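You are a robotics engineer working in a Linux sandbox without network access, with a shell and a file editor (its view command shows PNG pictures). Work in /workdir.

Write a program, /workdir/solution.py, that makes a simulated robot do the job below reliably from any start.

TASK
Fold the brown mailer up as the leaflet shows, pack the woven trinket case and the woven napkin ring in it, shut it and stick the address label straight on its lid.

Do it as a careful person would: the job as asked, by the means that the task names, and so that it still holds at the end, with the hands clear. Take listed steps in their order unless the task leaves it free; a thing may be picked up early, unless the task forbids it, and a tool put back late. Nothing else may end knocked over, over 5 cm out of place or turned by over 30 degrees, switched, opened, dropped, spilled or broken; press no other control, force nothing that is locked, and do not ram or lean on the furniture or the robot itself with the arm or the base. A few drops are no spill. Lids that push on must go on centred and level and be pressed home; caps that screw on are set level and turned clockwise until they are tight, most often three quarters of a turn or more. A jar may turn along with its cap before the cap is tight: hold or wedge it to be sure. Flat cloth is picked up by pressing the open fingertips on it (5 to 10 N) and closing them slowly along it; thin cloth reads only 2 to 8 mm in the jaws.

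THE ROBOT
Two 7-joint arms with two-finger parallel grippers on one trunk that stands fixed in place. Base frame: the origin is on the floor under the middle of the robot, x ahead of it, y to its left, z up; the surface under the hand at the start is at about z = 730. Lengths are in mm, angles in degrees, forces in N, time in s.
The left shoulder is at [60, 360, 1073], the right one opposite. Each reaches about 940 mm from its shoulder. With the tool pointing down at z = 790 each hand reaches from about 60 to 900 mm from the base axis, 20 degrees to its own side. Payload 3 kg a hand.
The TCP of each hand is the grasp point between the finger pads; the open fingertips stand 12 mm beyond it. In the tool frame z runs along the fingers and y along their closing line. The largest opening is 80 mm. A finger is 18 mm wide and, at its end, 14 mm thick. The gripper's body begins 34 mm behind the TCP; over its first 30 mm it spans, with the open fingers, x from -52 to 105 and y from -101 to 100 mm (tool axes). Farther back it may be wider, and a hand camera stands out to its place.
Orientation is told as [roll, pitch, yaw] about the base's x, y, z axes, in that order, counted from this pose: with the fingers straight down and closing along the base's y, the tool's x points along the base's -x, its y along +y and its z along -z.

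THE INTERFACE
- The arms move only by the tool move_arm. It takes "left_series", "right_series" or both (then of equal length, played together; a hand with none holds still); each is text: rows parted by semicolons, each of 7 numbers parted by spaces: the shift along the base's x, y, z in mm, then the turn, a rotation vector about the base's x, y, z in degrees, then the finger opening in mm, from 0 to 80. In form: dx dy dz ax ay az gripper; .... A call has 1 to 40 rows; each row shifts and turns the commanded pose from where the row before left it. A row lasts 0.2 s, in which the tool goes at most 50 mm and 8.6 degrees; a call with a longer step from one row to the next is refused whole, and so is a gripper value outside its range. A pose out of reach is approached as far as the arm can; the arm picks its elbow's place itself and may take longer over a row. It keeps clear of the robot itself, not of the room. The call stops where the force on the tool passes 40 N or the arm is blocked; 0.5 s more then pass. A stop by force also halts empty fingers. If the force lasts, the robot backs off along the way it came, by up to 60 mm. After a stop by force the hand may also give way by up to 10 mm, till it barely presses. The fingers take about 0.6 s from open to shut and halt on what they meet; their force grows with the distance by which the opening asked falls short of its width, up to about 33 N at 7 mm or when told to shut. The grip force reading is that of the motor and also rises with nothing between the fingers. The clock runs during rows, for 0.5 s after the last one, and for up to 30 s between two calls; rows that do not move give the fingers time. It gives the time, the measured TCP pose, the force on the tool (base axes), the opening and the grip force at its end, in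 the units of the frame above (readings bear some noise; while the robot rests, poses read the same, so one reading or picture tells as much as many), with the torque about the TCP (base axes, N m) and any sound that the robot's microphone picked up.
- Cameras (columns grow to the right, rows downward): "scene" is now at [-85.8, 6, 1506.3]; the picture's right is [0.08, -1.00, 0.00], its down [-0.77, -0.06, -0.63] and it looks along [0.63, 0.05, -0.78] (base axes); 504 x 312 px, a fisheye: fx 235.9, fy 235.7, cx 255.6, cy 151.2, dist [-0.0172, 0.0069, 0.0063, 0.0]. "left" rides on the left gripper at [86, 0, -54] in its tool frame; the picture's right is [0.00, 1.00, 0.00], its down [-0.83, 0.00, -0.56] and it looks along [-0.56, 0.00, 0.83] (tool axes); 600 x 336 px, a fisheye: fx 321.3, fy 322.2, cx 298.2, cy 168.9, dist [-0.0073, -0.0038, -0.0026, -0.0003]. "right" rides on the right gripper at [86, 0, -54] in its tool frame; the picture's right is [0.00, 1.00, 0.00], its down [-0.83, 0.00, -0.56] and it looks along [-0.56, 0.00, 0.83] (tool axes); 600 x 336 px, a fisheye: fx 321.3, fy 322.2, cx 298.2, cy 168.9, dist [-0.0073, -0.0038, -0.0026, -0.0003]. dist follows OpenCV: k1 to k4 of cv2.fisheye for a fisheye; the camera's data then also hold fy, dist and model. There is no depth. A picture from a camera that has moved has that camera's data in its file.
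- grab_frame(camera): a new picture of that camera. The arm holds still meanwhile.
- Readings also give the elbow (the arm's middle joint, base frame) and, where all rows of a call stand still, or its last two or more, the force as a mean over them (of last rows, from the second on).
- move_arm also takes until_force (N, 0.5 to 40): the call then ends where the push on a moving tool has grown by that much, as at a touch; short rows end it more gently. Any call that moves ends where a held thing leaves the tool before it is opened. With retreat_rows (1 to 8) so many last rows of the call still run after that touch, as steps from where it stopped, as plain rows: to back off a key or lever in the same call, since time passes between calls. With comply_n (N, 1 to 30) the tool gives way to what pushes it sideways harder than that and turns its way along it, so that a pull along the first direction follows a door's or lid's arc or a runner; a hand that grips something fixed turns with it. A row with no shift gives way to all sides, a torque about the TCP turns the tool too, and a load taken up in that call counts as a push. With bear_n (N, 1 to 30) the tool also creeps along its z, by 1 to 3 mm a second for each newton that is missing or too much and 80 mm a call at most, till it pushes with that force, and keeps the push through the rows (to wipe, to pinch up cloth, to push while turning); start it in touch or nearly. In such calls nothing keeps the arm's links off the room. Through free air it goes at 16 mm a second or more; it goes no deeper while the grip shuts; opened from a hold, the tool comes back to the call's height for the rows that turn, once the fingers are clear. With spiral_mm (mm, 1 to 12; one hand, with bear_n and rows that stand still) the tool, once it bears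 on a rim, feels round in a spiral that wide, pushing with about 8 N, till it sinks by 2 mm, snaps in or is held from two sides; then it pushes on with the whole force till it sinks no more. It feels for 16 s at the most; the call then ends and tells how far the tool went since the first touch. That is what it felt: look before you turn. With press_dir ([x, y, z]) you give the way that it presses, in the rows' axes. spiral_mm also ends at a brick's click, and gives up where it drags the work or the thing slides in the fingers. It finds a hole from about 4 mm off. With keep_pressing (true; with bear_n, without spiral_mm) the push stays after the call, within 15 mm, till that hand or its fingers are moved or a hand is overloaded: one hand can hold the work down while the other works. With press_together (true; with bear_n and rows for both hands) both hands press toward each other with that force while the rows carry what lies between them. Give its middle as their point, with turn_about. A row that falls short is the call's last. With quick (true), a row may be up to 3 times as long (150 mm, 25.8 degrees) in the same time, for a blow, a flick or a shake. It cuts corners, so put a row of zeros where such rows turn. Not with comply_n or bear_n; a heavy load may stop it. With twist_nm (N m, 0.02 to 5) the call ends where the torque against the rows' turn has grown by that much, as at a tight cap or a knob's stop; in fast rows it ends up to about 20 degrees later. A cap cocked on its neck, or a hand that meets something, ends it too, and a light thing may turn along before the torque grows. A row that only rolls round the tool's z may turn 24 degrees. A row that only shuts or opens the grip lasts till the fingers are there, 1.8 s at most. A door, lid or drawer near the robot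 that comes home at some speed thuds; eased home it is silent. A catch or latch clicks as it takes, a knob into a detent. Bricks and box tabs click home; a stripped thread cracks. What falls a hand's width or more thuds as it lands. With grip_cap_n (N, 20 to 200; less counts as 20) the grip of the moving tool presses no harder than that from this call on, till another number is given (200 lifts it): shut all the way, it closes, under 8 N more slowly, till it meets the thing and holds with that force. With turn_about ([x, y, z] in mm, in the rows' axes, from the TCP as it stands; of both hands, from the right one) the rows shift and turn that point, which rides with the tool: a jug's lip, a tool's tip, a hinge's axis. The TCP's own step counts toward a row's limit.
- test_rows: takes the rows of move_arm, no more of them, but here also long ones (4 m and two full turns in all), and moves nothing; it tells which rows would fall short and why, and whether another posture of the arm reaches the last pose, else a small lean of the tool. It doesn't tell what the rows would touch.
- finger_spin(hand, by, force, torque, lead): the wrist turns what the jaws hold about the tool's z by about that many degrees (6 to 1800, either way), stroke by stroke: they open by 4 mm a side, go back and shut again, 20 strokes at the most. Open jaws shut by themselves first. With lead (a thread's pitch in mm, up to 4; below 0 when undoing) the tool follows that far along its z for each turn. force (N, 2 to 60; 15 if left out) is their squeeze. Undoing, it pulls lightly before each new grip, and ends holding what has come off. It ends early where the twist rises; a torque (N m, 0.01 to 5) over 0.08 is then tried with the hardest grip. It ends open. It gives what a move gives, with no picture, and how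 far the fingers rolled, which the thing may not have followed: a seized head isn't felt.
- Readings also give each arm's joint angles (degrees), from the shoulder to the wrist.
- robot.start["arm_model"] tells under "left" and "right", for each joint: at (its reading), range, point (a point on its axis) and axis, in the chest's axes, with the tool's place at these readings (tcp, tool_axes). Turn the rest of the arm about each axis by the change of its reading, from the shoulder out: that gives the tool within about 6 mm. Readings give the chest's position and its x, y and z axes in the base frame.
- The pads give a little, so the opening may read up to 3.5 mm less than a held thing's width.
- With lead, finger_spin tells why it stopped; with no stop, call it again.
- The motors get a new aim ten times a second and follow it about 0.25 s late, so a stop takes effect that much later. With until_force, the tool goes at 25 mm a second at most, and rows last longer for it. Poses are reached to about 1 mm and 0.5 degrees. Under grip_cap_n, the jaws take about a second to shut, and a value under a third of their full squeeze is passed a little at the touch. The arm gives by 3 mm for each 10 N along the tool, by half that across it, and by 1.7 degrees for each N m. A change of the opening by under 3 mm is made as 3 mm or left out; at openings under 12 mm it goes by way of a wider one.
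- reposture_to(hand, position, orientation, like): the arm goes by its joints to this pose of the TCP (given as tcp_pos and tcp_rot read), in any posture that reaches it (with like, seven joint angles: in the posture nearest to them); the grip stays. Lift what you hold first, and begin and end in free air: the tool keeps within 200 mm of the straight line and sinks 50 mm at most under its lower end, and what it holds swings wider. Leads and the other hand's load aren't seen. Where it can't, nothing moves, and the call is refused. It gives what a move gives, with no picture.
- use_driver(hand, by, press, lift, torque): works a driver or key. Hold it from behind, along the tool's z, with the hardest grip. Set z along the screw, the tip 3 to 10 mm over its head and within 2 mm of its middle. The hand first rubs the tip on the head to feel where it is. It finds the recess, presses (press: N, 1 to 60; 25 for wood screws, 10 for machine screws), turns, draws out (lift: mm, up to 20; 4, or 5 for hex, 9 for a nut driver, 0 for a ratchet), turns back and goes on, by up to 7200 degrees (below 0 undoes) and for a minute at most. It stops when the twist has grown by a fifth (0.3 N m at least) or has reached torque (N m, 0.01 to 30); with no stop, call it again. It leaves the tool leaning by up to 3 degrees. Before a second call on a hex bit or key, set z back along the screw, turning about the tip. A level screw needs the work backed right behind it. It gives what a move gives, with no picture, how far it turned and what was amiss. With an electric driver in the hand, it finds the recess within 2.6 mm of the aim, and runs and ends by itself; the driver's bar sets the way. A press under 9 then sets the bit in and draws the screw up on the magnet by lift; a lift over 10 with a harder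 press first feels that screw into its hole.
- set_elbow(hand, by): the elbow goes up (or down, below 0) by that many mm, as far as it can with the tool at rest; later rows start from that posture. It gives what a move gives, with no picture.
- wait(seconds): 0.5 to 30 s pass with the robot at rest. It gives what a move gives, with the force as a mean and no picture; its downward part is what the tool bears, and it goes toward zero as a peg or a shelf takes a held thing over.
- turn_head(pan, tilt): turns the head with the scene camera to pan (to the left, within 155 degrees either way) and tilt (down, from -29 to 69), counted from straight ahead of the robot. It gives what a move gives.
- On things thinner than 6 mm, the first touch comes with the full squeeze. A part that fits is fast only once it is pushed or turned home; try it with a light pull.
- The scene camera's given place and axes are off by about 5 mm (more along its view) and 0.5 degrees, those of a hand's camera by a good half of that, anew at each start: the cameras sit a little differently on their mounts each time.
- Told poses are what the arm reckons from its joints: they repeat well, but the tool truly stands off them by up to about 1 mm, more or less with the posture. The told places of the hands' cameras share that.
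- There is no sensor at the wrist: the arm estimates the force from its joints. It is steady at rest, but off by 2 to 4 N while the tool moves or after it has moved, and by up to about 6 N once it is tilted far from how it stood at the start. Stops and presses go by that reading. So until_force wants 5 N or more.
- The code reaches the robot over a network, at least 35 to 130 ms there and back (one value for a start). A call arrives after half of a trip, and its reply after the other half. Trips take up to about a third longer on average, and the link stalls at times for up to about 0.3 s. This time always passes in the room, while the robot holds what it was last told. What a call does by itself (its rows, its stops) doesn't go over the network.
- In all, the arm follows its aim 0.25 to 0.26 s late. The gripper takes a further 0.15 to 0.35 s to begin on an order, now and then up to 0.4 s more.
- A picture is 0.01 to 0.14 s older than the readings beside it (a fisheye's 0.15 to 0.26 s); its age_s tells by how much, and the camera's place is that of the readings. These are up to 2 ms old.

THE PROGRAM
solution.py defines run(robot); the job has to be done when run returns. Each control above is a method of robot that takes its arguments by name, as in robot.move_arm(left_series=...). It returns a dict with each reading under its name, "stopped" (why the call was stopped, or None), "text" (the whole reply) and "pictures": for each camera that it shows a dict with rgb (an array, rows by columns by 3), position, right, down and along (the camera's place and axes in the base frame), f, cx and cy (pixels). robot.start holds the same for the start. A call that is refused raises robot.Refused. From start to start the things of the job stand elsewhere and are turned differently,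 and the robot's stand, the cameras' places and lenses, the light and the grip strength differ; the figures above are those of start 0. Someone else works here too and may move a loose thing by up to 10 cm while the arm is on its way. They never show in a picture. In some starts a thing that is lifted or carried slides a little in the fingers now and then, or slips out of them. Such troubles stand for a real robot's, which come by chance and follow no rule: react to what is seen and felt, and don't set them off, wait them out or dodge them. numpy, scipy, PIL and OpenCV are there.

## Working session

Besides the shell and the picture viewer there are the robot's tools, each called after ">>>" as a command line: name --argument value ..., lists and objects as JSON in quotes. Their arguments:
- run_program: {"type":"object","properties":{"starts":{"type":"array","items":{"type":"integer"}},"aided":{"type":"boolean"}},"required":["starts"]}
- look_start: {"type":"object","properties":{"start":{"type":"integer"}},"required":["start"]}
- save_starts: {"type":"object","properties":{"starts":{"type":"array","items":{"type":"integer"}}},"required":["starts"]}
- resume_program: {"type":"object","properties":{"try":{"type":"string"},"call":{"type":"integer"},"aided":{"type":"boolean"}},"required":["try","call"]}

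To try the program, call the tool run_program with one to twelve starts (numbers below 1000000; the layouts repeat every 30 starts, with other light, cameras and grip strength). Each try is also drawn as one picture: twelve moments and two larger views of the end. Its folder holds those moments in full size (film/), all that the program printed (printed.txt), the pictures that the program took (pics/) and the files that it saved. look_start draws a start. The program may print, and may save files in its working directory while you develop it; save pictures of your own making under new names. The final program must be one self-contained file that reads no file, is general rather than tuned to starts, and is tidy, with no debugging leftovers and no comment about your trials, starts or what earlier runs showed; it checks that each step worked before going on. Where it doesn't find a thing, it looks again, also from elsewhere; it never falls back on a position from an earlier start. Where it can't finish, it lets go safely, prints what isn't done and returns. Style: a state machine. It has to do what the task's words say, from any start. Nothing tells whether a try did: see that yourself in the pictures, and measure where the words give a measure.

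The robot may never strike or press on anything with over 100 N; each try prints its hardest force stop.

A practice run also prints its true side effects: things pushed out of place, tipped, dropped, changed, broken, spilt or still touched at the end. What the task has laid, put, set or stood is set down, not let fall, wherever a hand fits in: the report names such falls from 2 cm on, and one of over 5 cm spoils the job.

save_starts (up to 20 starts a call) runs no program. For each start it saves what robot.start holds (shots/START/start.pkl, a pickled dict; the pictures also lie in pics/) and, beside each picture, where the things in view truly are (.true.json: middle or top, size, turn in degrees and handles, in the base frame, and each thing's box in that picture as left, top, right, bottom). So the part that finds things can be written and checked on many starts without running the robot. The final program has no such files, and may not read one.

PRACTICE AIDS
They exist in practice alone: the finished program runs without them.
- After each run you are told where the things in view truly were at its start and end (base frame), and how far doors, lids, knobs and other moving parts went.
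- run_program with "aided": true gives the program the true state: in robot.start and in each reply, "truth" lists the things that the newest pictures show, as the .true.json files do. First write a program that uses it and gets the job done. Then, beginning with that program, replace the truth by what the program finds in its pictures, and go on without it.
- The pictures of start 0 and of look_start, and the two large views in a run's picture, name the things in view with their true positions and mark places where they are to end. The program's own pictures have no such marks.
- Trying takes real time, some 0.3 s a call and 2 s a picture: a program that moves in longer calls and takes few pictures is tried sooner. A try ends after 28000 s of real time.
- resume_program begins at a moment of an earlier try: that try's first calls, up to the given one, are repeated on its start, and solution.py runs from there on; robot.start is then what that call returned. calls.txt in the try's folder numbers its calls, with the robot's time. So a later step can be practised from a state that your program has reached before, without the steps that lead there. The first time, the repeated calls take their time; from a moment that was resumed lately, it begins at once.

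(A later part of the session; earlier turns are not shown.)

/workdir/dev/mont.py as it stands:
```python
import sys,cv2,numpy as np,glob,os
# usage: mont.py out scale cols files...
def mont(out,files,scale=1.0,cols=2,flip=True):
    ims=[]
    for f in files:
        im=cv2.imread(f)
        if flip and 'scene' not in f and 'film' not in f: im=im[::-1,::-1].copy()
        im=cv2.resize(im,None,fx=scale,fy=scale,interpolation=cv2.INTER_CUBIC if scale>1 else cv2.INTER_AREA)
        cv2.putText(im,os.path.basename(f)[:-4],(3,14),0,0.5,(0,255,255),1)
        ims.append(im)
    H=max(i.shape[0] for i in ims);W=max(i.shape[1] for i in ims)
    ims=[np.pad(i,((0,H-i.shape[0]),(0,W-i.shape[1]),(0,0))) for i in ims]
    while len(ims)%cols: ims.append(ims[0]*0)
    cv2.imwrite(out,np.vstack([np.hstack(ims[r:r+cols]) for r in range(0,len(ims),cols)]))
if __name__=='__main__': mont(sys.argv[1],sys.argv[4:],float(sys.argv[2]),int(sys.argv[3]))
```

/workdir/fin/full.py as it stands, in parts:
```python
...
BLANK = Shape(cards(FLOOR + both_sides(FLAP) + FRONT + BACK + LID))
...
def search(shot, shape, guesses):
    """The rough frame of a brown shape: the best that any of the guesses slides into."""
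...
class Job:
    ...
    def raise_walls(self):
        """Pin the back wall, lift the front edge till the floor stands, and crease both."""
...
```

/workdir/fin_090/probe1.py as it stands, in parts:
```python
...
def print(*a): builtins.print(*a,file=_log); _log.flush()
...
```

View /workdir/runs/091_start113/film.png

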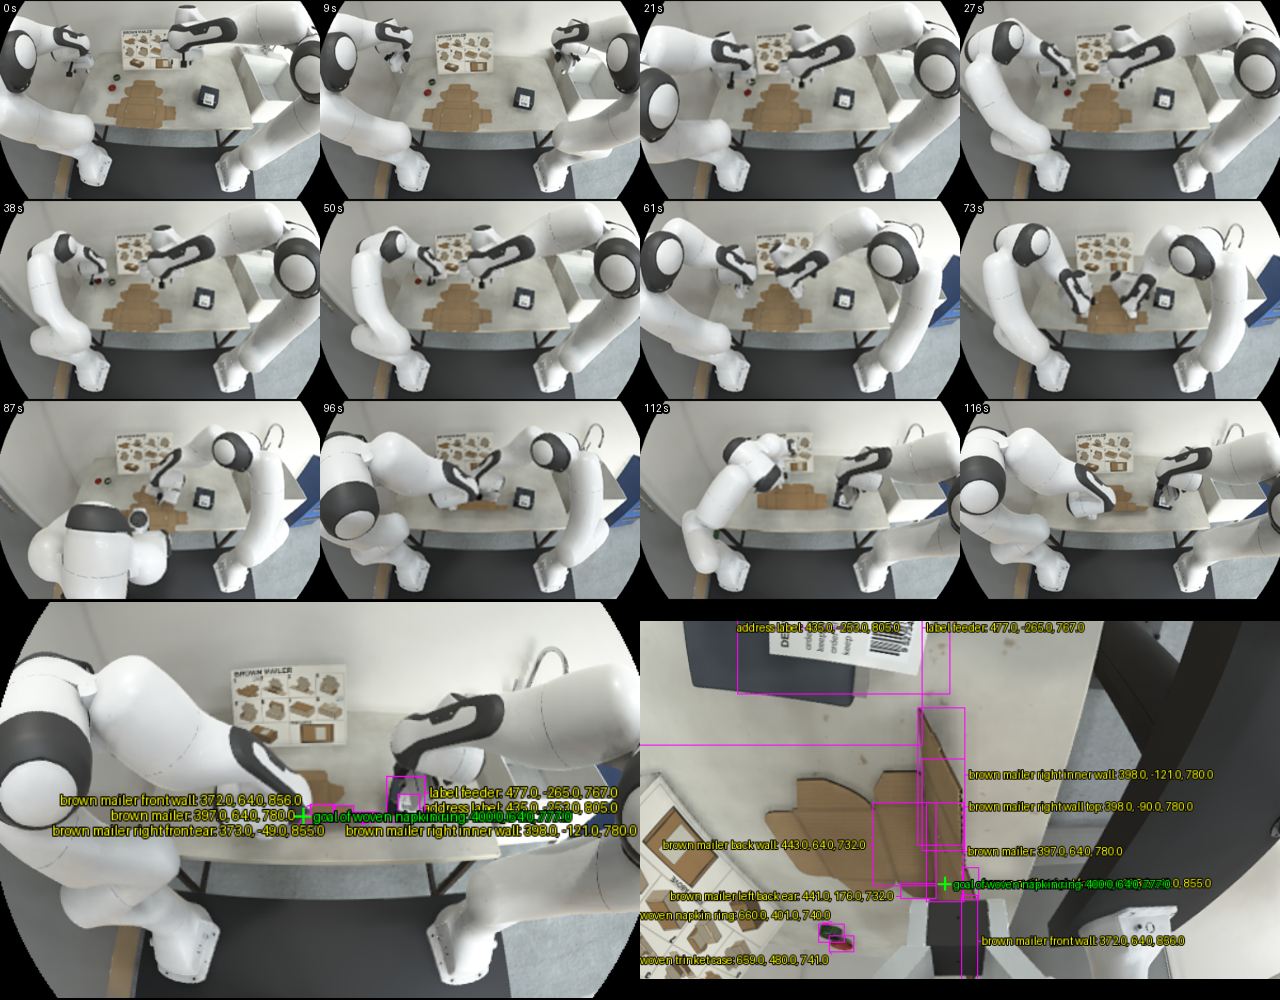

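```bash
cd /workdir/runs; sed -n '/== right_wall/,$p' 091_start107/log.txt | cut -c1-330
```

```text
== right_wall call 175 t308 cpu8 [ 25  12 -16 148  10  20   1] [ 38  42  12 112 -13  18 -32]
176 t311 hold_fron l[-148,-61,147] g40.3 F[-2,2,1] |   J[[13,-7,-14,160,20,24,-109]]
177 t313 untwist l[-148,-62,148] g40.3 F[-2,2,1] |   J[[-16,-7,16,160,28,26,-115]]
178 test every row is in reach
179 t314 hold_fron l[-78,-57,82] g40.3 F[-3,2,0] |   J[[-9,8,21,157,32,11,-110]]
180 t315 hold_fron l[-67,-53,27] g40.3 F[-1,2,1] | front=86  J[[-10,21,23,154,34,1,-112]]
181 t316 hold_fron l[-68,-54,27] g2.7 F[-1,1,1] |   J[[-10,21,23,154,34,1,-113]]
182 t317 hold_fron l[-68,-54,27] g2.7 F[-1,1,4] |   J[[-10,21,24,154,34,1,-113]]
183 t318 let_go r[64,-55,26] g39.7 F[-1,-1,1] |   J[[38,42,12,112,-13,18,-31]]
184 t320 let_go r[76,-55,95] g39.7 F[0,-1,1] |   J[[34,32,16,117,-11,23,-33]]
185 t321 untwist l[-68,-53,26] g2.7 F[1,2,8] |   J[[-15,22,25,155,19,0,-100]]
186 t322 untwist l[-68,-53,26] g2.7 F[1,1,10] |   J[[-18,22,25,155,6,0,-91]]
187 t323 untwist l[-68,-53,26] g2.7 F[0,3,6] |   J[[-20,22,25,155,-2,0,-84]]
188 t324 untwist l[-68,-53,26] g2.7 F[0,3,6] |   J[[-23,23,25,155,-17,0,-73]]
189 t325 locate_he r[201,-10,180] g79.8 F[-2,-2,0] |   J[[29,19,13,116,-13,51,-40]]
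   fit 191 R1 ['right'] q0.93 [511.4 214.2 -89.4] moved [-4.2 -0.1  0.1] err [-1.2  0.4 -0.4]
   ease -45 27
   ease -30 21
   ease -15 14
   ease 0 10
   ease 15 8
   ease 30 9
   ease 45 11
   ease 60 18
192 t328 untwist r[204,-11,180] g79.8 F[-1,0,0] |   J[[48,19,-7,116,-5,51,-46]]
193 t329 untwist r[204,-10,180] g79.8 F[0,-1,1] |   J[[67,21,-27,116,4,51,-52]]
194 test every row is in reach
195 t331 wedge_und r[258,-15,86] g0.0 F[-1,-2,1] |   J[[37,22,-2,132,63,24,-113]]
196 t333 wedge_und l[-68,-52,30] g2.7 F[0,1,6] r[239,-15,8] g0.0 F[0,-2,2] | mailer[512,214,745,-89,8]  J[[-46,30,41,155,-18,0,-80],[36,35,2,124,74,19,-123]]
197 t334 wedge_und r[211,-15,8] g0.0 F[0,-2,1] |   J[[38,36,2,121,72,18,-119]]
198 t336 wedge_und l[-65,-53,26] g2.7 F[-4,2,8] | mailer[512,214,732,-89,1] Rinner=5 Router=9 Rtop=5  J[[-24,23,26,155,-17,-1,-73]]
199 t340 fold_side r[109,-15,93] g0.0 F[-1,-4,1] | Router=82  J[[51,32,-4,116,55,23,-92]]
200 t341 fold_side r[228,-15,117] g0.0 F[-1,0,2] | Rinner=1 Rtop=1  J[[42,19,-4,131,57,26,-105]]
201 t345 fold_side r[232,-10,52] g48.3 F[5,0,6] | Router=38  J[[72,35,-32,122,36,32,13]]
202 t348 fold_side r[141,-11,95] g49.8 F[2,-2,2] | Rinner=20 Router=74 Rtop=13  J[[77,37,-34,110,31,42,24]]
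203 t350 fold_side r[100,-11,92] g49.6 F[3,0,3] | RbackEar=90 Rinner=28 Router=90 Rtop=21  J[[78,42,-34,103,32,45,27]]
204 t351 fold_side r[87,-10,64] g70.6 F[-1,-1,5] | Rinner=36 Rtop=53  J[[76,46,-32,100,33,44,27]]
205 t353 fold_side r[83,-11,35] g66.4 F[0,-2,3] | Rinner=33 Rtop=91  J[[75,49,-30,98,34,42,27]]
206 t354 fold_side r[84,-11,22] g38.0 F[-3,-2,3] | Rinner=52 Rtop=98  J[[74,51,-29,98,35,41,27]]
207 t356 fold_side r[85,-12,21] g23.1 F[-6,-2,2] | Rinner=62  J[[74,51,-29,98,35,40,26]]
208 t357 lock_wall r[86,-11,21] g19.9 F[-1,-2,6] | Rinner=78 Rtop=86  J[[74,50,-28,98,35,40,26]]
209 t359 lock_wall r[87,-11,21] g16.8 F[1,-1,2] | Rinner=91 Rtop=77  J[[74,50,-28,98,35,40,26]]
210 t360 lock_wall r[90,-10,21] g9.2 F[3,0,2] | Rinner=110 Rtop=70  J[[74,50,-28,99,35,40,26]]
211 t362 lock_wall r[89,-11,17] g18.9 F[-3,-1,3] | Rinner=96 Rtop=75  J[[74,51,-28,99,35,40,26]]
212 t364 bear r[89,-10,15] g18.3 F[2,-6,18] |   J[[74,51,-28,99,35,39,26]]
213 t365 bear r[89,-11,15] g18.7 F[-2,-4,5] |   J[[74,51,-28,98,35,40,26]]
214 t368 lock_wall r[90,-10,16] g12.6 F[-2,-1,4] | Rinner=104 Rtop=71  J[[74,51,-28,99,35,39,26]]
215 t370 bear r[90,-10,15] g12.6 F[7,-10,29] |   J[[73,51,-28,99,35,39,26]]
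216 t372 bear r[90,-10,15] g12.6 F[8,-11,29] |   J[[73,51,-28,99,35,39,26]]
217 t374 bear r[90,-10,15] g12.6 F[7,-9,30] |   J[[73,51,-28,99,34,39,26]]
218 t376 bear r[89,-10,15] g12.6 F[7,-10,30] |   J[[73,51,-28,99,34,39,26]]
219 t378 bear r[89,-9,15] g12.6 F[8,-11,29] |   J[[73,51,-28,99,34,39,26]]
220 t381 bear r[89,-9,15] g13.9 F[4,-6,29] |   J[[73,51,-27,99,35,38,26]]
221 t383 lock_wall r[89,-9,16] g17.8 F[-2,-2,0] | Rinner=99  J[[73,50,-27,99,34,38,26]]
222 t384 let_up r[90,-10,15] g18.1 F[-2,0,3] | Rtop=74  J[[73,50,-27,99,34,39,26]]
223 t385 lock_wall r[90,-10,16] g17.6 F[-2,-2,2] |   J[[73,51,-27,98,34,40,27]]
224 t387 bear r[89,-10,15] g17.4 F[4,-7,20] |   J[[73,51,-27,98,34,39,27]]
225 t389 bear r[90,-10,15] g18.1 F[-1,-1,6] |   J[[73,50,-27,98,34,40,27]]
226 t391 lock_wall r[91,-10,16] g10.5 F[3,-5,9] | Rinner=108 Rtop=70  J[[73,50,-27,98,34,40,27]]
227 t393 bear r[91,-10,15] g10.5 F[8,-10,28] |   J[[73,50,-27,99,34,39,27]]
228 t395 bear r[91,-10,15] g10.5 F[9,-12,29] |   J[[73,50,-27,99,34,39,27]]
229 t398 bear r[91,-10,15] g10.5 F[9,-11,29] |   J[[73,50,-27,99,33,39,27]]
230 t400 bear r[91,-10,15] g10.5 F[8,-10,28] |   J[[73,50,-27,99,33,39,27]]
231 t402 bear r[90,-9,15] g10.5 F[9,-10,31] |   J[[73,50,-27,99,33,39,27]]
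232 t405 bear r[89,-9,15] g13.4 F[8,-11,30] |   J[[72,50,-27,99,34,38,27]]
233 t406 lock_wall r[89,-9,16] g18.5 F[0,-5,6] |   J[[72,50,-26,99,34,38,27]]
234 t407 let_up r[90,-10,16] g18.5 F[0,-1,7] |   J[[72,50,-27,98,33,40,27]]
235 t409 lock_wall r[90,-11,16] g18.5 F[-1,-3,6] |   J[[72,50,-27,99,33,39,27]]
236 t410 bear r[89,-10,16] g18.5 F[4,-8,19] |   J[[72,50,-26,99,33,38,27]]
237 t412 bear r[90,-11,16] g18.5 F[0,-3,5] |   J[[72,50,-26,99,33,39,28]]
238 t414 lock_wall r[91,-11,16] g9.2 F[0,0,3] |   J[[72,50,-26,99,33,39,27]]
239 t417 bear r[90,-10,13] g9.4 F[8,-8,28] | Rinner=90 Rtop=91 !! heard: click  J[[72,50,-26,99,33,38,27]]
240 t419 bear r[90,-9,13] g9.4 F[7,-7,29] |   J[[72,50,-26,99,33,38,27]]
241 t422 bear r[89,-9,13] g13.4 F[6,-6,27] |   J[[72,50,-26,99,33,38,27]]
242 t424 lock_wall r[89,-9,15] g17.4 F[-2,-3,1] |   J[[72,50,-26,99,33,38,27]]
243 t425 let_up r[90,-10,14] g17.4 F[-3,0,4] |   J[[72,50,-26,99,32,39,28]]
244 t426 lock_wall r[90,-10,15] g29.4 F[-2,-2,1] |   J[[72,50,-26,99,32,39,28]]
245 t427 lock_wall r[90,-12,81] g29.4 F[-1,-2,2] |   J[[74,42,-29,102,28,44,30]]
246 t429 let_go l[-63,-54,26] g39.9 F[0,1,1] | mailer[509,213,731,-89,0] front=89  J[[-23,23,25,155,-17,-1,-73]]
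247 t430 let_go l[-76,-53,94] g39.9 F[2,2,-1] |   J[[-56,11,61,159,-1,11,-86]]
248 t435 rest r[440,518,276] g79.6 F[-2,-1,-1] |   J[[61,-28,-68,137,-31,58,-77]]
249 t437 untwist r[440,520,277] g79.6 F[-2,-1,3] |   J[[22,-12,-32,138,-8,52,-94]]
250 t439 untwist r[440,520,278] g79.6 F[-1,-1,1] |   J[[-18,-10,8,138,2,52,-101]]
END t439 label[529,-264,805,-105,0] mailer[509,213,731,-89,0] back=89 front=89 LbackEar=89 LfrontEar=89 Linner=88 Louter=90 Ltop=91 RbackEar=89 RfrontEar=89 Rinner=87 Router=90 Rtop=92 feeder[570,-275,767,-105,0] leaflet[805,-45,863,-95,0] ring[399,442,740,-68,0] case[677,400,741,-81,0]
```

```bash
cd /workdir; ls runs/091_start113/film runs/091_start113/pics | tail -40; grep -l "order box" -r runs/*/printed.txt runs/*/log.txt shots 2>/dev/null | head; grep -rho '"name": "[^"]*"' shots/*/pics/*.true.json 2>/dev/null | sort | uniq -c | sort -rn | head -40
```

```text
runs/091_start113/pics:
000_left.json
000_left.png
000_right.json
000_right.png
000_scene.json
000_scene.png
007_scene.json
007_scene.png
012_left.json
012_left.png
013_right.json
013_right.png
018_left.json
018_left.png
019_right.json
019_right.png
023_left.json
023_left.png
039_left.json
039_left.png
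055_left.json
055_left.png
056_right.json
056_right.png
069_left.json
069_left.png
070_right.json
070_right.png
077_left.json
077_left.png
078_right.json
078_right.png
096_scene.json
096_scene.png
097_left.json
097_left.png
098_right.json
098_right.png
     90 "name": "woven trinket case"
     90 "name": "woven napkin ring"
     90 "name": "brown mailer"
     90 "name": "brown mailer inside"
     90 "name": "address label"
     75 "name": "label feeder"
     72 "name": "brown mailer right back ear"
     72 "name": "brown mailer left inner wall"
     69 "name": "brown mailer right lid wing"
     66 "name": "brown mailer left wall top"
     66 "name": "brown mailer back wall"
     63 "name": "brown mailer right wall top"
     63 "name": "brown mailer right outer wall"
     60 "name": "brown mailer lid"
     57 "name": "brown mailer left outer wall"
     54 "name": "brown mailer right inner wall"
     54 "name": "brown mailer left back ear"
     48 "name": "brown mailer left lid wing"
     45 "name": "brown mailer tuck flap"
     39 "name": "brown mailer right front ear"
     39 "name": "brown mailer left front ear"
     30 "name": "brown mailer front wall"
     18 "name": "leaflet"
```

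```bash
cd /workdir; python3 dev/mont.py pics/a.png 1 2 $(ls runs/091_start113/film/*.png | tail -6); cat fin/p5.py
```

```text
# ---------------------------------------------------------------- planning

MIDDLE = 35.0               # v of the point about which the blank sweeps the least room
NEAREST = 320.0             # the arms work on the front wall well from this x of the floor on
LEFT_SHOULDER = vec(60, 360)
FAR = 415.0                 # beyond this x the arm may not reach to swing the floor over
HAND_BODY = np.vstack([grid((-25, 25), np.linspace(-101, 101, 9), (-34, -95)),
                       grid((-52, 62, 105), (-22, 22), (-50, -95))])


def hand_points(poses):
    """Points on the outside of a hand in each of the poses."""
    def points(gap):
        return np.vstack([HAND_BODY, grid((-9, 9), (-gap / 2 - 16, gap / 2 + 16), [TIP])])

    return np.vstack([at + points(gap) @ axes.T for at, axes, gap in poses])


def swept(legs):
    """Points that either hand passes through in a motion."""
    poses = [each for leg in legs for each in leg.poses]
    points = hand_points(in_rows(poses[0], Leg(poses, 30, 15)))
    return np.vstack([points, points * (-1, 1, 1)])


OUTLINE = np.vstack([BLANK.points[::7], grid((-165, 165), (-85, 85), [0])])
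FLAPS = np.vstack([grid(np.linspace(-213, 213, 18), np.linspace(-55, 55, 5), (0, 60)),
                   grid(np.linspace(-140, 140, 12), (80, 110, 140), (0, 60))])
SHUTTING_ROOM = np.vstack([*map(swept, (fold_wing(), square_wing(), fold_tuck())),
                           hand_points([presser_pose(90, 88), presser_pose(36, 58)])])
FOLDING_ROOM = np.vstack([
    *map(swept, (fold_back_ear(), fold_front_ear(), straighten_back_wall(), roll_flap_over(),
                 [Leg([wedge_pose(250, 90), wedge_pose(230, 12)]), *raise_flap()])),
    SHUTTING_ROOM])
KEPT_BARE = np.vstack([FLAPS, grid(np.linspace(-130, 130, 12), np.linspace(-130, 310, 19), [0]),
                       FOLDING_ROOM[FOLDING_ROOM[:, 2] < 34]])


def gap_to_block(points, low, high):
    return np.maximum(low - points, points - high).max(-1).min()


def shortfall(have, want):
    return max(0.0, want - have)


def cramp(mailer, reach):
    """How much nearer than reach to its shoulder the left hand holds the front wall."""
    held = mailer.to_base(FRONT_HINGE - LIFT_U * U)
    return shortfall(np.linalg.norm(held[:2] - LEFT_SHOULDER), reach)


def glide(start, goal):
    """Frames that take the blank from start to goal, turning it about its middle."""
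    first, last = (frame.moved(0, MIDDLE).origin[:2] for frame in (start, goal))
    turn = wrap(goal.yaw - start.yaw)
    count = math.ceil(max(np.linalg.norm(last - first), abs(turn) * 2.9, 1) / 12)
    return [Frame(*first + (last - first) * share, start.yaw + turn * share).moved(0, -MIDDLE)
            for share in np.linspace(0, 1, count + 1)[1:]]


def passed(frames, points=OUTLINE):
    return np.vstack([frame.to_base(points) for frame in frames])


class Table:
    """What stands where on the table, and where there is room."""

    def __init__(self, edge, left):
        self.edge, self.left = edge, left
        self.leaflet = None
        self.label = None
        self.things = {}

    def clearance(self, points):
        """How far points keep from the feeder, the leaning leaflet and the robot's stand."""
        x, y, z = points.T
        foot, middle = self.leaflet or (self.edge + 400, y)
        leaflet = 0.8 * (foot + np.minimum(0.73 * (z - TABLE), 170) - x)
        return min(gap_to_block(self.label.to_local(points), *FEEDER),
                   np.maximum(leaflet, abs(y - middle) - 230).min(),
                   np.maximum(x - 175, z - TABLE - 20).min())

    def in_the_way(self, points, margin=8):
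        return [thing for thing, place in self.things.items()
                if np.linalg.norm(points[:, :2] - place, axis=1).min() < thing.radius + margin]

    def busy(self, mailer, brink, work):
        """Points that the blank or the hands will pass over."""
        return np.vstack([passed([mailer, *self.way(mailer, brink.moved(0, 40))]),
                          passed(self.way(mailer, brink)),
                          passed([brink, *glide(brink, work)], FLAPS), work.to_base(KEPT_BARE)])

    def at_brink(self, mailer, brink):
        overhang = self.edge - mailer.to_base((-LIFT_U, FRONT_EDGE, 0))[0]
        return 9 <= overhang <= 45 and mailer.x >= NEAREST - 10 and mailer.near(brink, 20, 6)

    def places(self):
        spots = grid(np.arange(max(self.edge + 110, 420), 620, 15), np.arange(-30, 271, 15))
        return [Frame(x, y, SQUARE) for x, y in spots]

    def work_place(self):
        """Where the hands have room to fold the mailer."""
        def cost(frame):
            return (20 * shortfall(self.clearance(frame.to_base(FOLDING_ROOM)), 20)
                    + 0.6 * abs(frame.x - 500) + 0.3 * abs(frame.y) + 2 * cramp(frame, 400)
                    + 15 * len(self.in_the_way(frame.to_base(KEPT_BARE))))

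        return min(self.places(), key=cost)

    def shutting_place(self, work):
        """Where the left arm swings the lid aslant and far enough off to keep its wrist bent."""
        def cost(frame):
            way = glide(work, frame)
            return (20 * shortfall(self.clearance(frame.to_base(SHUTTING_ROOM)), 20)
                    + 20 * shortfall(self.clearance(passed(way, TRAY.points[::5])), 40)
                    + cramp(frame, 410) + 2 * shortfall(135, frame.y)
                    + (0 if frame is work else 40 + 2.4 * len(way)))

        return min([work, *self.places()], key=cost)

    def brink_place(self, mailer, work):
        """Where the blank's front edge stands out over the table's, to get a finger under it."""
        def cost(frame):
            points = np.vstack([passed([frame]), passed([frame, *glide(frame, work)], FLAPS)])
            return (20 * shortfall(self.clearance(points), 20)
                    + 0.2 * abs(frame.y - mailer.y) + 0.2 * abs(frame.y - work.y)
                    + (0.2 if self.edge < FAR else 2) * shortfall(frame.y, 60)
                    + cramp(frame, 360) + 30 * len(self.in_the_way(points)))

        x = self.edge - FRONT_EDGE
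        x -= np.clip(x - NEAREST, 13, 24)
        return min((Frame(x, y, SQUARE) for y in range(-60, 61, 15)), key=cost)

    def way(self, start, goal):
        """The blank's way to a goal: straight, or by a spot where it has room to turn."""
        def by(x, y):
            before, after = (Frame(x, y, end.yaw).moved(0, -MIDDLE) for end in (start, goal))
            return glide(start, before) + glide(before, after) + glide(after, goal)

        def cost(frames):
            return len(frames) + 3 * shortfall(self.clearance(passed(frames)), wanted)

        wanted = min(15, self.clearance(start.to_base(OUTLINE)))
        spots = grid(np.arange(130, 270, 30) + self.edge, np.arange(-100, 151, 25))
        return min([glide(start, goal), *(by(*spot) for spot in spots)], key=cost)

    def stroke(self, mailer, brink):
        """The blank's next frames toward the brink, and a corner and a stance for each hand.

        Two fingers in the back corners pull it true; turning takes two opposite corners.
        """
        close = mailer.near(brink, 60, 10)
        frames = (glide if close else self.way)(mailer, brink.moved(0, -3))
        nooks = NOOK * [(-1, 1, 1), (1, 1, 1)]
        pushes = [before.to_local(after.to_base(nooks))[:, 1] - NOOK[1]
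                  for before, after in zip([mailer] + frames, frames)]
        if np.maximum(pushes, 0).sum(0).max() < 3 and abs(mailer.offset(brink)[2]) < 30:
            cost, holds = self.nook_holds([mailer] + frames, (-1, 1), (1, 1))
            if cost < 300 or close:
                return frames, holds
        frames = self.way(mailer, brink.moved(0, 40))
        turn = abs(mailer.offset(brink)[2])
        most = 1 + turn / max(1, math.ceil(turn / 48))
        frames = [frame for frame in frames if abs(mailer.offset(frame)[2]) <= most]
        plans = []
        for parts, corner in itertools.product((1, 2, 3), grid((-1, 1), (-1, 1))):
            part = frames[:math.ceil(len(frames) / parts)]
            cost, holds = self.nook_holds([mailer] + part, corner, -corner)
            plans.append((cost + 45 * parts, part, holds))
        return min(plans, key=lambda plan: plan[0])[1:]

    def nook_holds(self, frames, left, right):
        """What it costs to have the hands in two corners, and how they best stand there."""
        frames = frames[:-1:3] + frames[-1:]
        apart = min((frame.to_base(NOOK * (*left, 0)) - frame.to_base(NOOK * (*right, 0)))[1]
                    for frame in frames)
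        total, holds = 4 * shortfall(apart, 60), {}
        for side, corner in zip((-1, 1), (left, right)):
            outward = 90 - 90 * side
            stances = grid(outward + side * np.arange(-150, 106, 15), (0, 15, 24))
            costs = [self.stance_cost(frames, corner, stance, left[1] != right[1])
                     + abs(stance[0] - outward) / 3 for stance in stances]
            total, holds[side] = total + min(costs), (corner, stances[np.argmin(costs)])
        return total, holds

    def stance_cost(self, frames, corner, stance, turning):
        """A hand needs room; in turning, fingers that lie across the corner slip off its ear."""
        poses = [nook_pose(frame, corner, stance, 12, 1) for frame in frames]
        room = self.clearance(ROOM.to_base(hand_points(poses)))
        closing = [ROOM.axes @ poses[0].axes[:, 1] @ frame.axes for frame in frames]
        across = max(-u * v * corner[0] * corner[1] for u, v, _ in closing) if turning else 0
        inward = max((-(ROOM.axes @ upright(stance[0])[:, 0] @ frame.axes)[:2] * corner).max()
                     for frame in frames)
        return (10 * shortfall(room, 22) + 800 * shortfall(0.25, across)
                + stance[1] * (2 + 20 * shortfall(0.35, inward)))

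    def tray_place(self, tray, thing):
        """Where the tray must stand so that its lid is not in the wrist's way to a thing."""
        u, v, _ = tray.to_local((*self.things[thing], 0)) - thing.grip * U
        room = np.interp(v, (60, 100, 180, 220), (175, 220, 220, 175))
        shifts = np.arange(0, u + max(230, room + 25), 10) if -room < u < 40 and v > -60 else []
        places = [tray.moved(shift) for shift in shifts]
        free = [place for place in places if self.clearance(place.to_base(TRAY.points)) > 45]
        return free[-1] if free else tray

    def hand_room(self, thing, place, camera, tray=None):
        """How much room the left hand has to grip a thing, with its camera that way."""
        tips = grip_pose(thing, (0, 0, 10), camera, thing.opening)
        points = Frame(*place, SQUARE).to_base(hand_points([tips]))
        low = points[points[:, 2] < TABLE + 30, :2]
        return min([self.clearance(points)]
                   + [np.linalg.norm(low - at, axis=1).min() - other.radius
                      for other, at in self.things.items() if other != thing]
                   + ([gap_to_block(tray.to_local(points), *TRAY_BLOCK)] if tray else []))

    def grip_camera(self, thing, tray):
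        def cost(camera):
            room = self.hand_room(thing, self.things[thing], camera, tray)
            return 10 * shortfall(room, 15) + abs(camera + 90) / 3

        return min(range(-210, -59, 15), key=cost)

    def parking_place(self, thing, busy):
        """The nearest spot on the table that is well clear of the busy points."""
        def cost(place):
            apart = np.linalg.norm(busy[:, :2] - place, axis=1).min() - thing.radius
            return (20 * shortfall(apart, 25) + 0.2 * np.linalg.norm(place - self.things[thing])
                    + 20 * shortfall(self.hand_room(thing, place, -90), 25))

        return min(grid(np.arange(max(self.edge + 60, 360), 740, 20),
                        np.arange(200, self.left - 69, 20)), key=cost)
```

View /workdir/pics/a.png

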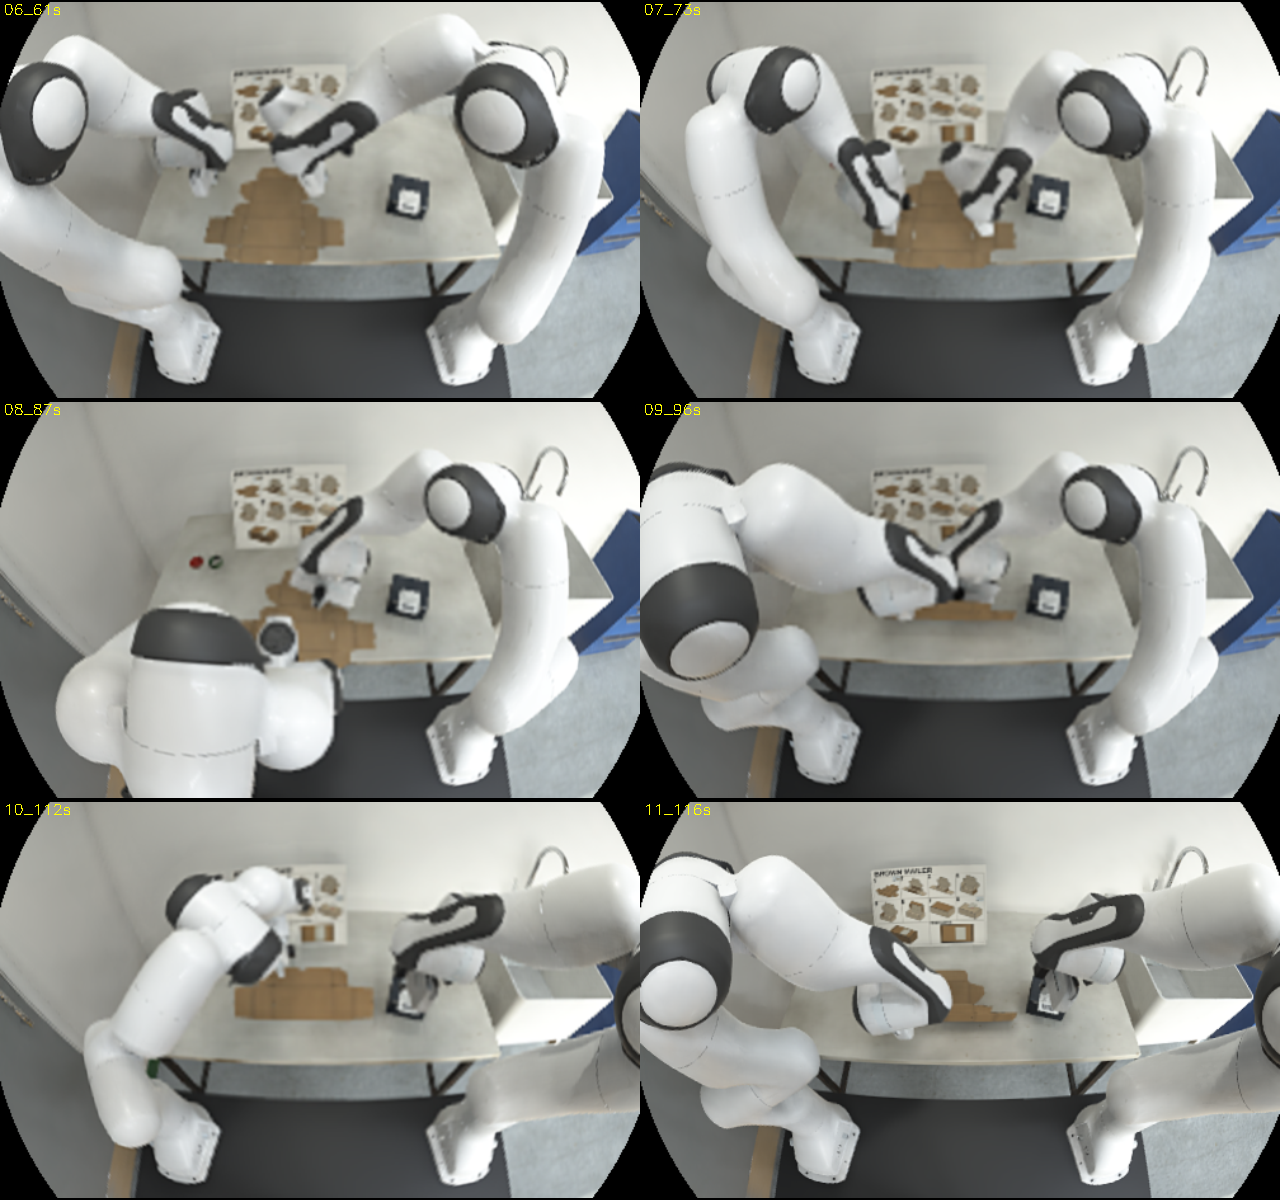

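```bash
cd /workdir/runs; cat > /tmp/rw.py <<'E'
import sys,glob,re
for d in sorted(sum([glob.glob('/workdir/runs/%s_start*'%r) for r in sys.argv[1:]],[])):
    try: L=open(d+'/log.txt').read()
    except: continue
    m=re.search(r'== raise_walls.*?(?=\n== right_ears|\Z)',L,re.S)
    if not m: continue
    out=[]
    for l in m.group(0).split('\n'):
        j=re.search(r' J\[\[(.*?)\]',l)
        if j and re.search(r'(raise_wal|untwist) l\[',l):
            a=[int(x) for x in j.group(1).split(',')]
            out.append(('U' if 'untwist' in l else '')+'%d,%d,%d,%d,%d'%(a[0],a[1],a[2],a[3],a[5]))
    f=re.search(r'fit \d+ BLANK.*?\[ *([\d.]+) +([-\d.]+)',m.group(0))
    print(d.split('/')[-1],f and f.groups(),' '.join(out[:11]))
E
python3 /tmp/rw.py 086 087 088 089 091 | cut -c1-260
```

```text
086_start37 ('466.9', '58.') -7,-4,19,158,18 -8,10,40,153,23 U12,8,21,153,21 16,26,16,144,23 16,26,15,143,22 -8,10,30,146,7 -22,18,46,138,26 -22,18,46,138,26 -2,73,33,50,109 -2,73,33,50,109 -1,22,25,152,2
086_start42 ('416.6', '61.5') -5,-13,20,167,18 -58,-13,99,163,9 U-8,4,44,159,21 U7,3,30,160,20 11,25,24,150,26 10,25,24,149,26 -4,3,29,155,4 -12,8,40,147,23 -13,8,40,147,23 -4,59,28,75,97 -4,59,28,75,97
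086_start45 ('363.5', '-30.4') 15,-15,18,168,21 9,10,46,152,31 U35,7,20,153,28 40,25,13,145,25 39,26,13,144,25 22,4,15,151,9 11,9,30,146,20 11,9,30,146,20 5,54,25,83,90 5,54,25,83,90 27,20,16,156,-4
086_start52 ('368.9', '46.6') 18,-19,-2,174,19 27,0,18,164,20 29,22,15,153,24 28,22,14,152,23 23,-2,6,160,3 32,2,2,153,22 32,2,2,153,22 18,47,0,89,94 18,47,0,89,94 29,17,25,156,-2 35,20,20,149,-5
086_start62 ('318.1', '-3.4') -22,-61,80,172,53 -11,-69,103,158,50 U-22,-30,103,164,18 U30,1,29,162,24 U30,1,29,162,24 33,23,22,152,28 33,24,21,151,28 22,-3,16,160,6 36,1,9,155,19 36,1,9,155,19 20,43,4,98,87
087_start38 ('364.1', '25.1') 7,-20,18,174,18 -5,2,53,161,24 U8,1,40,161,23 13,26,32,151,32 13,26,31,150,31 3,-1,29,158,4 7,4,29,152,20 7,4,29,152,20 3,50,21,89,90 3,50,21,89,90 18,18,25,164,-7
087_start39 ('414.8', '52.1') -6,-13,22,167,17 -58,-13,101,163,9 U-8,5,45,158,22 U11,4,27,159,20 21,24,16,149,23 20,24,16,148,23 5,3,21,154,4 -4,8,33,146,23 -4,8,33,146,23 0,58,24,74,98 0,58,24,74,98
087_start43 ('419.3', '59.2') 1,-12,13,167,18 -21,6,58,158,24 U14,4,23,159,20 19,24,16,149,23 19,24,16,149,23 5,3,21,155,4 -4,8,32,146,23 -4,8,32,146,23 -1,58,23,74,98 -1,58,23,75,98 6,19,27,160,-3
087_start44 ('365.', '27.') 7,-20,17,174,18 -1,2,49,162,23 U15,1,32,162,22 19,24,26,151,29 19,24,26,151,28 10,-1,22,158,4 14,3,22,152,21 14,3,22,152,21 7,49,16,89,90 7,49,16,89,90 16,18,31,163,-7
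087_start46 ('414.4', '13.6') 7,-10,13,164,19 4,8,40,154,26 U23,7,21,154,24 27,25,15,146,24 26,26,15,145,24 8,6,22,150,7 -6,12,38,143,22 -6,12,38,143,23 0,62,29,71,98 0,62,29,71,98 13,21,22,156,-1
087_start50 ('417.3', '56.') 0,-12,15,166,18 -26,7,63,159,24 U14,3,23,159,20 19,24,16,149,23 19,24,16,148,23 5,3,21,155,3 -4,8,32,146,23 -4,8,32,146,23 -1,58,24,74,98 -1,58,24,74,98 7,19,26,160,-3
087_start51 ('414.8', '57.7') -6,-13,22,167,18 -58,-13,101,163,9 U-8,4,45,159,22 U14,3,24,159,20 20,23,16,150,23 20,24,16,149,23 6,2,20,155,4 -2,7,30,147,23 -2,7,30,146,23 0,56,22,76,97 0,56,22,76,97
087_start55 ('320.', '4.9') -23,-61,80,172,53 -11,-69,103,159,50 U-22,-29,102,164,17 U34,0,23,162,24 U34,0,23,162,24 40,22,15,152,25 39,22,14,152,24 30,-4,7,161,6 46,0,-2,156,19 46,0,-2,156,19 27,43,-4,98,90
088_start34 ('320.2', '-56.') 16,-20,28,171,22 1,15,61,151,37 U42,7,21,153,29 47,25,14,145,27 46,26,13,145,26 30,2,14,152,10 22,6,25,149,19 22,6,25,149,19 11,48,20,92,85 11,48,20,92,85 40,20,10,157,-5
088_start40 ('320.6', '-2.4') 63,-30,-44,174,34 78,1,-20,161,24 U52,1,6,161,24 54,22,2,152,20 53,22,2,151,20 42,-3,-4,160,6 54,1,-10,155,19 54,1,-10,155,19 32,44,-10,96,91 32,43,-10,97,91 35,17,10,165,-10
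088_start56 ('414.5', '26.3') 6,-11,13,165,19 -4,7,46,156,25 U21,5,21,156,22 25,25,15,147,24 25,25,15,146,24 8,4,21,151,6 -5,10,36,144,23 -5,10,36,144,23 -1,60,27,73,97 -1,60,27,73,97 12,20,22,157,-2
088_start57 ('415.', '57.3') 2,-12,12,167,18 -22,6,59,159,24 U16,3,22,160,20 19,24,17,150,24 18,24,17,149,23 5,2,21,155,4 -3,7,31,147,23 -3,8,31,146,23 -1,57,23,76,97 -1,57,23,76,97 8,18,26,161,-4
088_start58 ('320.9', '0.5') -23,-59,80,172,52 -12,-68,103,158,49 U-23,-29,103,164,17 U30,1,28,161,25 U30,1,28,161,25 33,23,22,152,28 33,23,21,151,27 23,-3,15,160,6 37,1,7,155,19 37,1,7,155,19 21,43,3,97,88
088_start60 ('417.9', '-3.') 11,-9,12,163,20 11,9,34,152,27 U24,8,21,152,25 29,26,15,144,25 29,27,15,143,24 9,7,22,147,8 -7,14,40,141,23 -7,14,40,141,23 -1,63,32,69,98 -1,63,32,69,97 13,22,22,153,0
088_start61 ('414.1', '59.6') -5,-13,21,168,17 -56,-13,99,163,9 U-5,4,43,159,22 U18,3,20,160,20 20,24,16,150,24 20,24,16,149,23 6,2,20,155,3 0,7,29,147,23 0,7,29,147,23 0,56,21,76,97 0,56,21,76,97
088_start69 ('417.4', '57.5') 5,-12,9,166,18 -14,5,51,159,22 U6,4,31,159,21 10,25,25,150,27 10,26,25,149,27 -6,3,31,154,4 -16,9,43,147,22 -16,9,43,147,22 -5,60,30,75,98 -5,60,30,75,98 6,19,25,160,-3
089_start40 ('320.3', '-2.7') 64,-30,-45,174,34 81,1,-22,162,24 U58,1,0,162,24 60,22,-3,152,19 59,22,-3,151,18 46,-3,-10,159,6 58,1,-14,155,19 58,1,-14,155,19 36,44,-15,97,92 36,44,-15,97,92 33,17,16,165,-10
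089_start54 ('568.1', '43.4') -9,10,19,139,24 12,17,16,139,23 18,32,8,132,20 18,33,9,130,20 -9,23,30,127,16 -18,32,41,117,36 -18,33,41,116,36 -25,19,50,138,25 -4,72,37,54,107 -4,72,37,55,106 -2,23,26,152,3
089_start57 ('414.7', '57.2') 1,-12,13,167,17 -22,6,58,159,23 U14,3,23,160,20 20,24,16,150,23 19,24,16,149,23 6,2,20,155,3 -1,7,30,146,23 -1,7,30,147,23 0,57,22,76,97 0,57,22,76,97 7,18,27,160,-3
089_start59 ('317.7', '-2.') 66,-31,-47,174,35 82,1,-23,161,24 U53,1,6,161,25 55,22,2,152,20 54,22,1,151,20 42,-3,-5,160,6 55,1,-11,155,19 55,1,-11,155,18 34,43,-12,97,91 34,43,-12,97,91 36,17,10,165,-10
091_start107 ('367.3', '25.7') 5,-20,22,173,19 -40,-14,96,164,13 U8,2,41,160,24 U26,2,23,160,23 31,23,16,151,25 30,23,15,150,24 20,-1,11,158,4 23,3,13,151,20 23,3,14,151,20 12,48,9,89,91 12,48,9,89,91
091_start113 ('363.5', '61.') -40,-52,79,169,45 -20,-61,104,163,41 U-27,-38,105,166,20 -56,-44,139,154,9 -57,-45,138,153,10 -41,-16,88,158,9 -60,-16,96,152,30 -60,-16,96,152,30 -130,-57,136,88,108 -130,-57,136,88,108 -38,-6,89,163,2
```

```bash
cd /workdir/runs; cat > /tmp/lw.py <<'E'
import sys,glob,re
for d in sorted(sum([glob.glob('/workdir/runs/%s_start*'%r) for r in sys.argv[1:]],[])):
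    try: L=open(d+'/log.txt').read()
    except: continue
    for nm,s in (('left_wall','l'),('right_wall','r')):
        m=re.search(r'== %s.*?(?=\n== |\Z)'%nm,L,re.S)
        if not m: continue
        t=m.group(0)
        f=re.search(r'fit \d+ [RL]1.*?\[ *([\d.]+) +([-\d.]+).*?err (\[.*?\])',t)
        lines=[l for l in t.split('\n') if re.match(r'\d+ t\d+ (lock_wall|bear)',l)]
        if not lines: continue
        first=[]
        for l in lines:
            g=re.search(r'[lr]\[(-?\d+),(-?\d+),(\d+)\] g([\d.]+) F(\[.*?\])',l)
            if 'bear' in l or float(g.group(4))>17.5 and first and float(first[-1].split('g')[1])<11.5: break
            first.append('%s,%s g%s'%(g.group(1),g.group(3),g.group(4)))
        nb=next((i for i,l in enumerate(lines) if 'click' in l),None)
        J=re.search(r' J\[\[(.*?)\]',lines[0]).group(1)
        F=[re.search(r'F(\[.*?\])',l).group(1) for l in lines if 'bear' in l][:3]
        print(d.split('/')[-1][1:].replace('_start','/'),s,f.group(1),f.group(2),re.sub(' +',' ',f.group(3)),'|',' '.join(first),'| click',nb,F[-1:],J)
E
python3 /tmp/lw.py 086 087 088 089 091 | sort -k2,2 -s | cut -c1-200
```

```text
86/37 l 493.6 75. [ 3. 0.6 -0.2] | -89,20 g8.7 -91,21 g8.7 | click 19 ['[-8,-6,31]'] 35,26,-8,140,14,14,14
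86/42 l 445.2 60.8 [ 0.2 1.2 -0.4] | -88,20 g8.8 -90,21 g8.8 | click 11 ['[-6,-6,29]'] 24,23,4,148,-8,10,36
86/45 l 509.7 166.8 [-0.8 -1.3 0.2] | -88,19 g9.1 -90,20 g9.1 | click 7 ['[-3,-7,27]'] 24,24,-8,144,16,12,1
86/52 l 526.8 270.8 [0.2 1.8 0.1] | -88,19 g8.7 -91,20 g8.7 | click 20 ['[-1,-8,29]'] -17,26,13,142,-24,14,18
86/62 l 510.9 207.7 [ 4.3 -1.1 -0.1] | -90,20 g8.7 -93,20 g8.7 | click 9 ['[-7,-7,30]'] 20,24,-9,144,18,12,-5
87/38 l 494.3 135.2 [ 3.8 -0.7 0.1] | -90,20 g8.8 -92,21 g8.8 | click 11 ['[-8,-5,26]'] 31,24,-10,145,20,12,3
87/39 l 499.6 164.1 [ 1.9 -2.4 0.2] | -89,20 g8.8 -92,21 g8.8 | click 11 ['[-4,-6,28]'] 24,24,-7,145,15,12,3
87/43 l 445.1 77.9 [1.1 3.1 0.2] | -89,20 g9.3 -91,21 g9.0 | click 20 ['[-4,-6,28]'] 24,22,2,149,-6,9,32
87/44 l 494.7 165.4 [ 2.6 -0.3 -0. ] | -89,20 g8.8 -91,20 g8.8 | click 9 ['[-7,-5,30]'] 23,23,-7,146,15,11,3
87/46 l 441.7 15.1 [-1.1 -0.3 -0.1] | -87,20 g8.8 -90,21 g8.8 | click 11 ['[-2,-7,31]'] 29,24,4,144,-7,12,40
87/50 l 505.5 73. [ 3. 0.5 -0.2] | -90,20 g8.9 -92,21 g8.9 | click 9 ['[-7,-7,29]'] 30,26,-5,139,9,15,18
87/51 l 504.1 104. [3. 1.1 0.4] | -89,20 g8.8 -92,20 g8.8 | click 11 ['[-8,-8,29]'] 31,26,-7,141,14,14,11
87/55 l 497.9 179.3 [-1.3 -0.1 0.2] | -87,19 g9.0 -89,21 g9.0 | click 8 ['[-2,-7,28]'] 22,23,-7,146,15,11,1
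88/34 l 496.2 28.8 [-1.8 0.2 0.1] | -87,20 g8.6 -90,20 g8.6 | click 22 ['[-1,-8,29]'] 37,28,-6,137,10,16,23
88/40 l 498.3 149.3 [ 2.7 1.3 -0.2] | -89,20 g8.8 -91,21 g8.8 | click 9 ['[-9,-7,30]'] 26,24,-8,144,15,12,4
88/56 l 502.5 29.5 [ 4.5 1.4 -0.1] | -90,19 g8.8 -92,20 g8.8 | click 11 ['[-6,-6,27]'] 45,29,-13,135,21,18,14
88/57 l 504.8 133.9 [3.1 0.8 0.4] | -90,20 g8.8 -92,20 g8.7 | click 11 ['[-6,-7,30]'] 25,24,-6,144,11,12,10
88/58 l 496.9 120.1 [-1.1 -0.1 -0.3] | -88,20 g8.8 -90,20 g8.7 | click 18 ['[-5,-6,29]'] 26,25,-5,143,10,12,12
88/60 l 459.8 2.4 [ 2.6 0.7 -0.5] | -90,20 g8.8 -91,20 g8.8 | click 8 ['[-9,-5,28]'] 39,26,-4,140,6,14,30
88/61 l 486.6 90.5 [-1.5 -0.4 0.4] | -87,20 g8.8 -90,21 g8.8 | click 11 ['[-3,-7,29]'] 30,24,-5,144,11,12,16
88/69 l 504.5 165.1 [0.9 1.5 0.2] | -89,20 g9.0 -90,21 g9.0 | click 10 ['[-4,-8,30]'] 25,24,-8,145,16,12,2
89/40 l 499.7 150.1 [ 2.9 1.7 -0.2] | -90,20 g8.8 -92,21 g8.7 | click 18 ['[-7,-8,31]'] 26,24,-8,144,15,12,4
89/54 l 595. 43.6 [ 0.4 2. -0.1] | -88,21 g9.0 -90,21 g8.8 | click 11 ['[-4,-10,29]'] 42,37,-17,119,23,27,8
89/57 l 501.9 134.1 [2.9 0.9 0.4] | -90,20 g8.9 -91,21 g8.8 | click 9 ['[-7,-8,30]'] 26,24,-6,144,12,12,8
89/59 l 508.9 212.1 [ 1.9 -2.1 -0.2] | -89,20 g9.0 -91,21 g9.0 | click 7 ['[-5,-6,27]'] 20,24,-9,145,18,12,-6
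91/107 l 511.5 210. [3. 0.5 0.5] | -89,20 g9.0 -91,20 g8.8 | click 9 ['[-6,-6,27]'] 20,24,-9,145,18,12,-5
86/37 r 494.7 77.4 [-1.4 0.7 -0.4] | 89,20 g8.9 92,21 g8.9 | click 6 ['[11,-6,30]'] 45,33,-5,125,7,22,35
86/42 r 445.6 59.9 [-0.9 -0.4 -0.2] | 89,21 g9.0 90,21 g8.8 | click 3 ['[7,-5,28]'] 43,28,-1,134,2,18,39
86/45 r 510.2 163.6 [0.4 0.2 0.3] | 85,21 g20.0 88,21 g9.2 | click 3 ['[9,-6,28]'] 52,41,-7,109,10,30,37
86/52 r 527.1 272.4 [-0.4 -0.9 0.2] | 89,21 g9.0 92,21 g8.8 | click 3 ['[10,-6,28]'] 62,55,-15,83,17,44,40
86/62 r 511.8 212.1 [-2.1 0.8 -0.1] | 89,21 g9.1 92,21 g9.1 | click 17 ['[10,-8,28]'] 61,46,-15,100,18,36,36
87/38 r 493.6 138.2 [-1.2 -1.4 0.1] | 89,22 g9.0 90,21 g9.0 | click 6 ['[7,-8,27]'] 52,37,-8,116,10,27,37
87/39 r 499.5 168.1 [-2.1 -0.5 0.3] | 87,22 g18.2 88,22 g16.2 90,23 g9.0 | click 18 ['[7,-10,26]'] 53,40,-7,110,10,30,38
87/43 r 444.5 78.4 [-0.4 -1.5 0.3] | 86,20 g19.1 88,21 g9.3 | click 6 ['[7,-6,30]'] 36,30,5,132,-7,18,47
87/44 r 493.7 170.2 [-3.2 -2.3 0.1] | 90,21 g9.0 91,21 g9.0 | click 6 ['[13,-7,28]'] 56,40,-9,111,12,30,38
87/46 r 441.8 13.6 [-0.6 -1.2 0.4] | 88,21 g9.2 90,21 g8.8 | click 6 ['[5,-5,29]'] 42,26,-4,140,6,14,33
87/50 r 506.6 77.6 [-1.6 -0.4 -0. ] | 87,20 g19.2 88,21 g16.8 90,21 g9.1 | click 18 ['[7,-13,30]'] 49,34,-9,123,14,23,29
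87/51 r 504.4 107.8 [-0.8 -0.6 0.8] | 90,21 g9.1 92,21 g9.1 | click 6 ['[7,-6,28]'] 49,36,-7,119,10,26,34
87/55 r 500.2 178.1 [-0.1 1.2 0.3] | 86,20 g18.7 87,21 g16.1 89,21 g9.0 | click 7 ['[7,-7,27]'] 54,41,-8,108,11,30,38
88/34 r 496.4 27. [-1. -0.6 0.3] | 88,22 g9.0 92,21 g8.8 | click 6 ['[7,-8,29]'] 44,30,-8,130,11,20,27
88/40 r 499.5 152.8 [-0.8 0.5 -0.4] | 89,21 g9.1 91,21 g9.0 | click 6 ['[8,-6,28]'] 72,43,-26,112,34,33,23
88/56 r 501.3 33.6 [-2.7 -0.6 -0.2] | 88,21 g16.5 90,21 g9.1 | click 6 ['[8,-6,30]'] 37,31,-2,129,4,20,31
88/57 r 504.9 137.7 [-1.7 -0.1 0.5] | 89,21 g9.0 91,21 g9.0 | click 6 ['[8,-6,29]'] 64,40,-20,114,25,30,26
88/58 r 497.2 117.8 [-0.8 0.2 -0.4] | 88,22 g9.0 90,21 g9.0 | click 6 ['[8,-7,29]'] 62,38,-18,118,24,28,26
88/60 r 460.6 6.2 [-1.2 -0.4 -0.3] | 87,20 g18.7 89,21 g9.1 | click 17 ['[6,-10,28]'] 40,26,-3,139,8,14,28
88/61 r 486.4 89.2 [-1.2 -0.6 0.6] | 89,22 g9.2 90,22 g9.0 | click 3 ['[6,-7,28]'] 60,34,-16,124,23,24,24
88/69 r 504.1 165.9 [-0.9 -0.9 -0. ] | 86,20 g18.2 89,21 g9.3 | click 6 ['[9,-8,30]'] 72,45,-27,108,36,35,22
89/40 r 501.2 153.9 [-0.9 0.2 -0.2] | 89,21 g9.1 91,21 g9.1 | click 3 ['[9,-7,29]'] 64,41,-19,112,24,31,29
89/54 r 594.9 43.7 [-0.7 -0.1 -0.2] | 86,21 g18.7 89,22 g9.1 | click 6 ['[6,-10,29]'] 38,40,-7,111,10,30,24
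89/57 r 501.9 138.4 [-1.4 -0.1 -0.4] | 89,21 g9.1 91,21 g9.0 | click 6 ['[9,-8,29]'] 63,40,-19,114,25,30,26
89/59 r 509.8 215.4 [-1.4 -0.2 0.2] | 88,20 g16.6 90,21 g9.2 | click 6 ['[11,-10,29]'] 74,50,-28,98,35,40,26
91/107 r 511.4 214.2 [-1.2 0.4 -0.4] | 86,21 g19.9 87,21 g16.8 90,21 g9.2 | click 29 ['[7,-10,29]'] 74,50,-28,98,35,40,26
```

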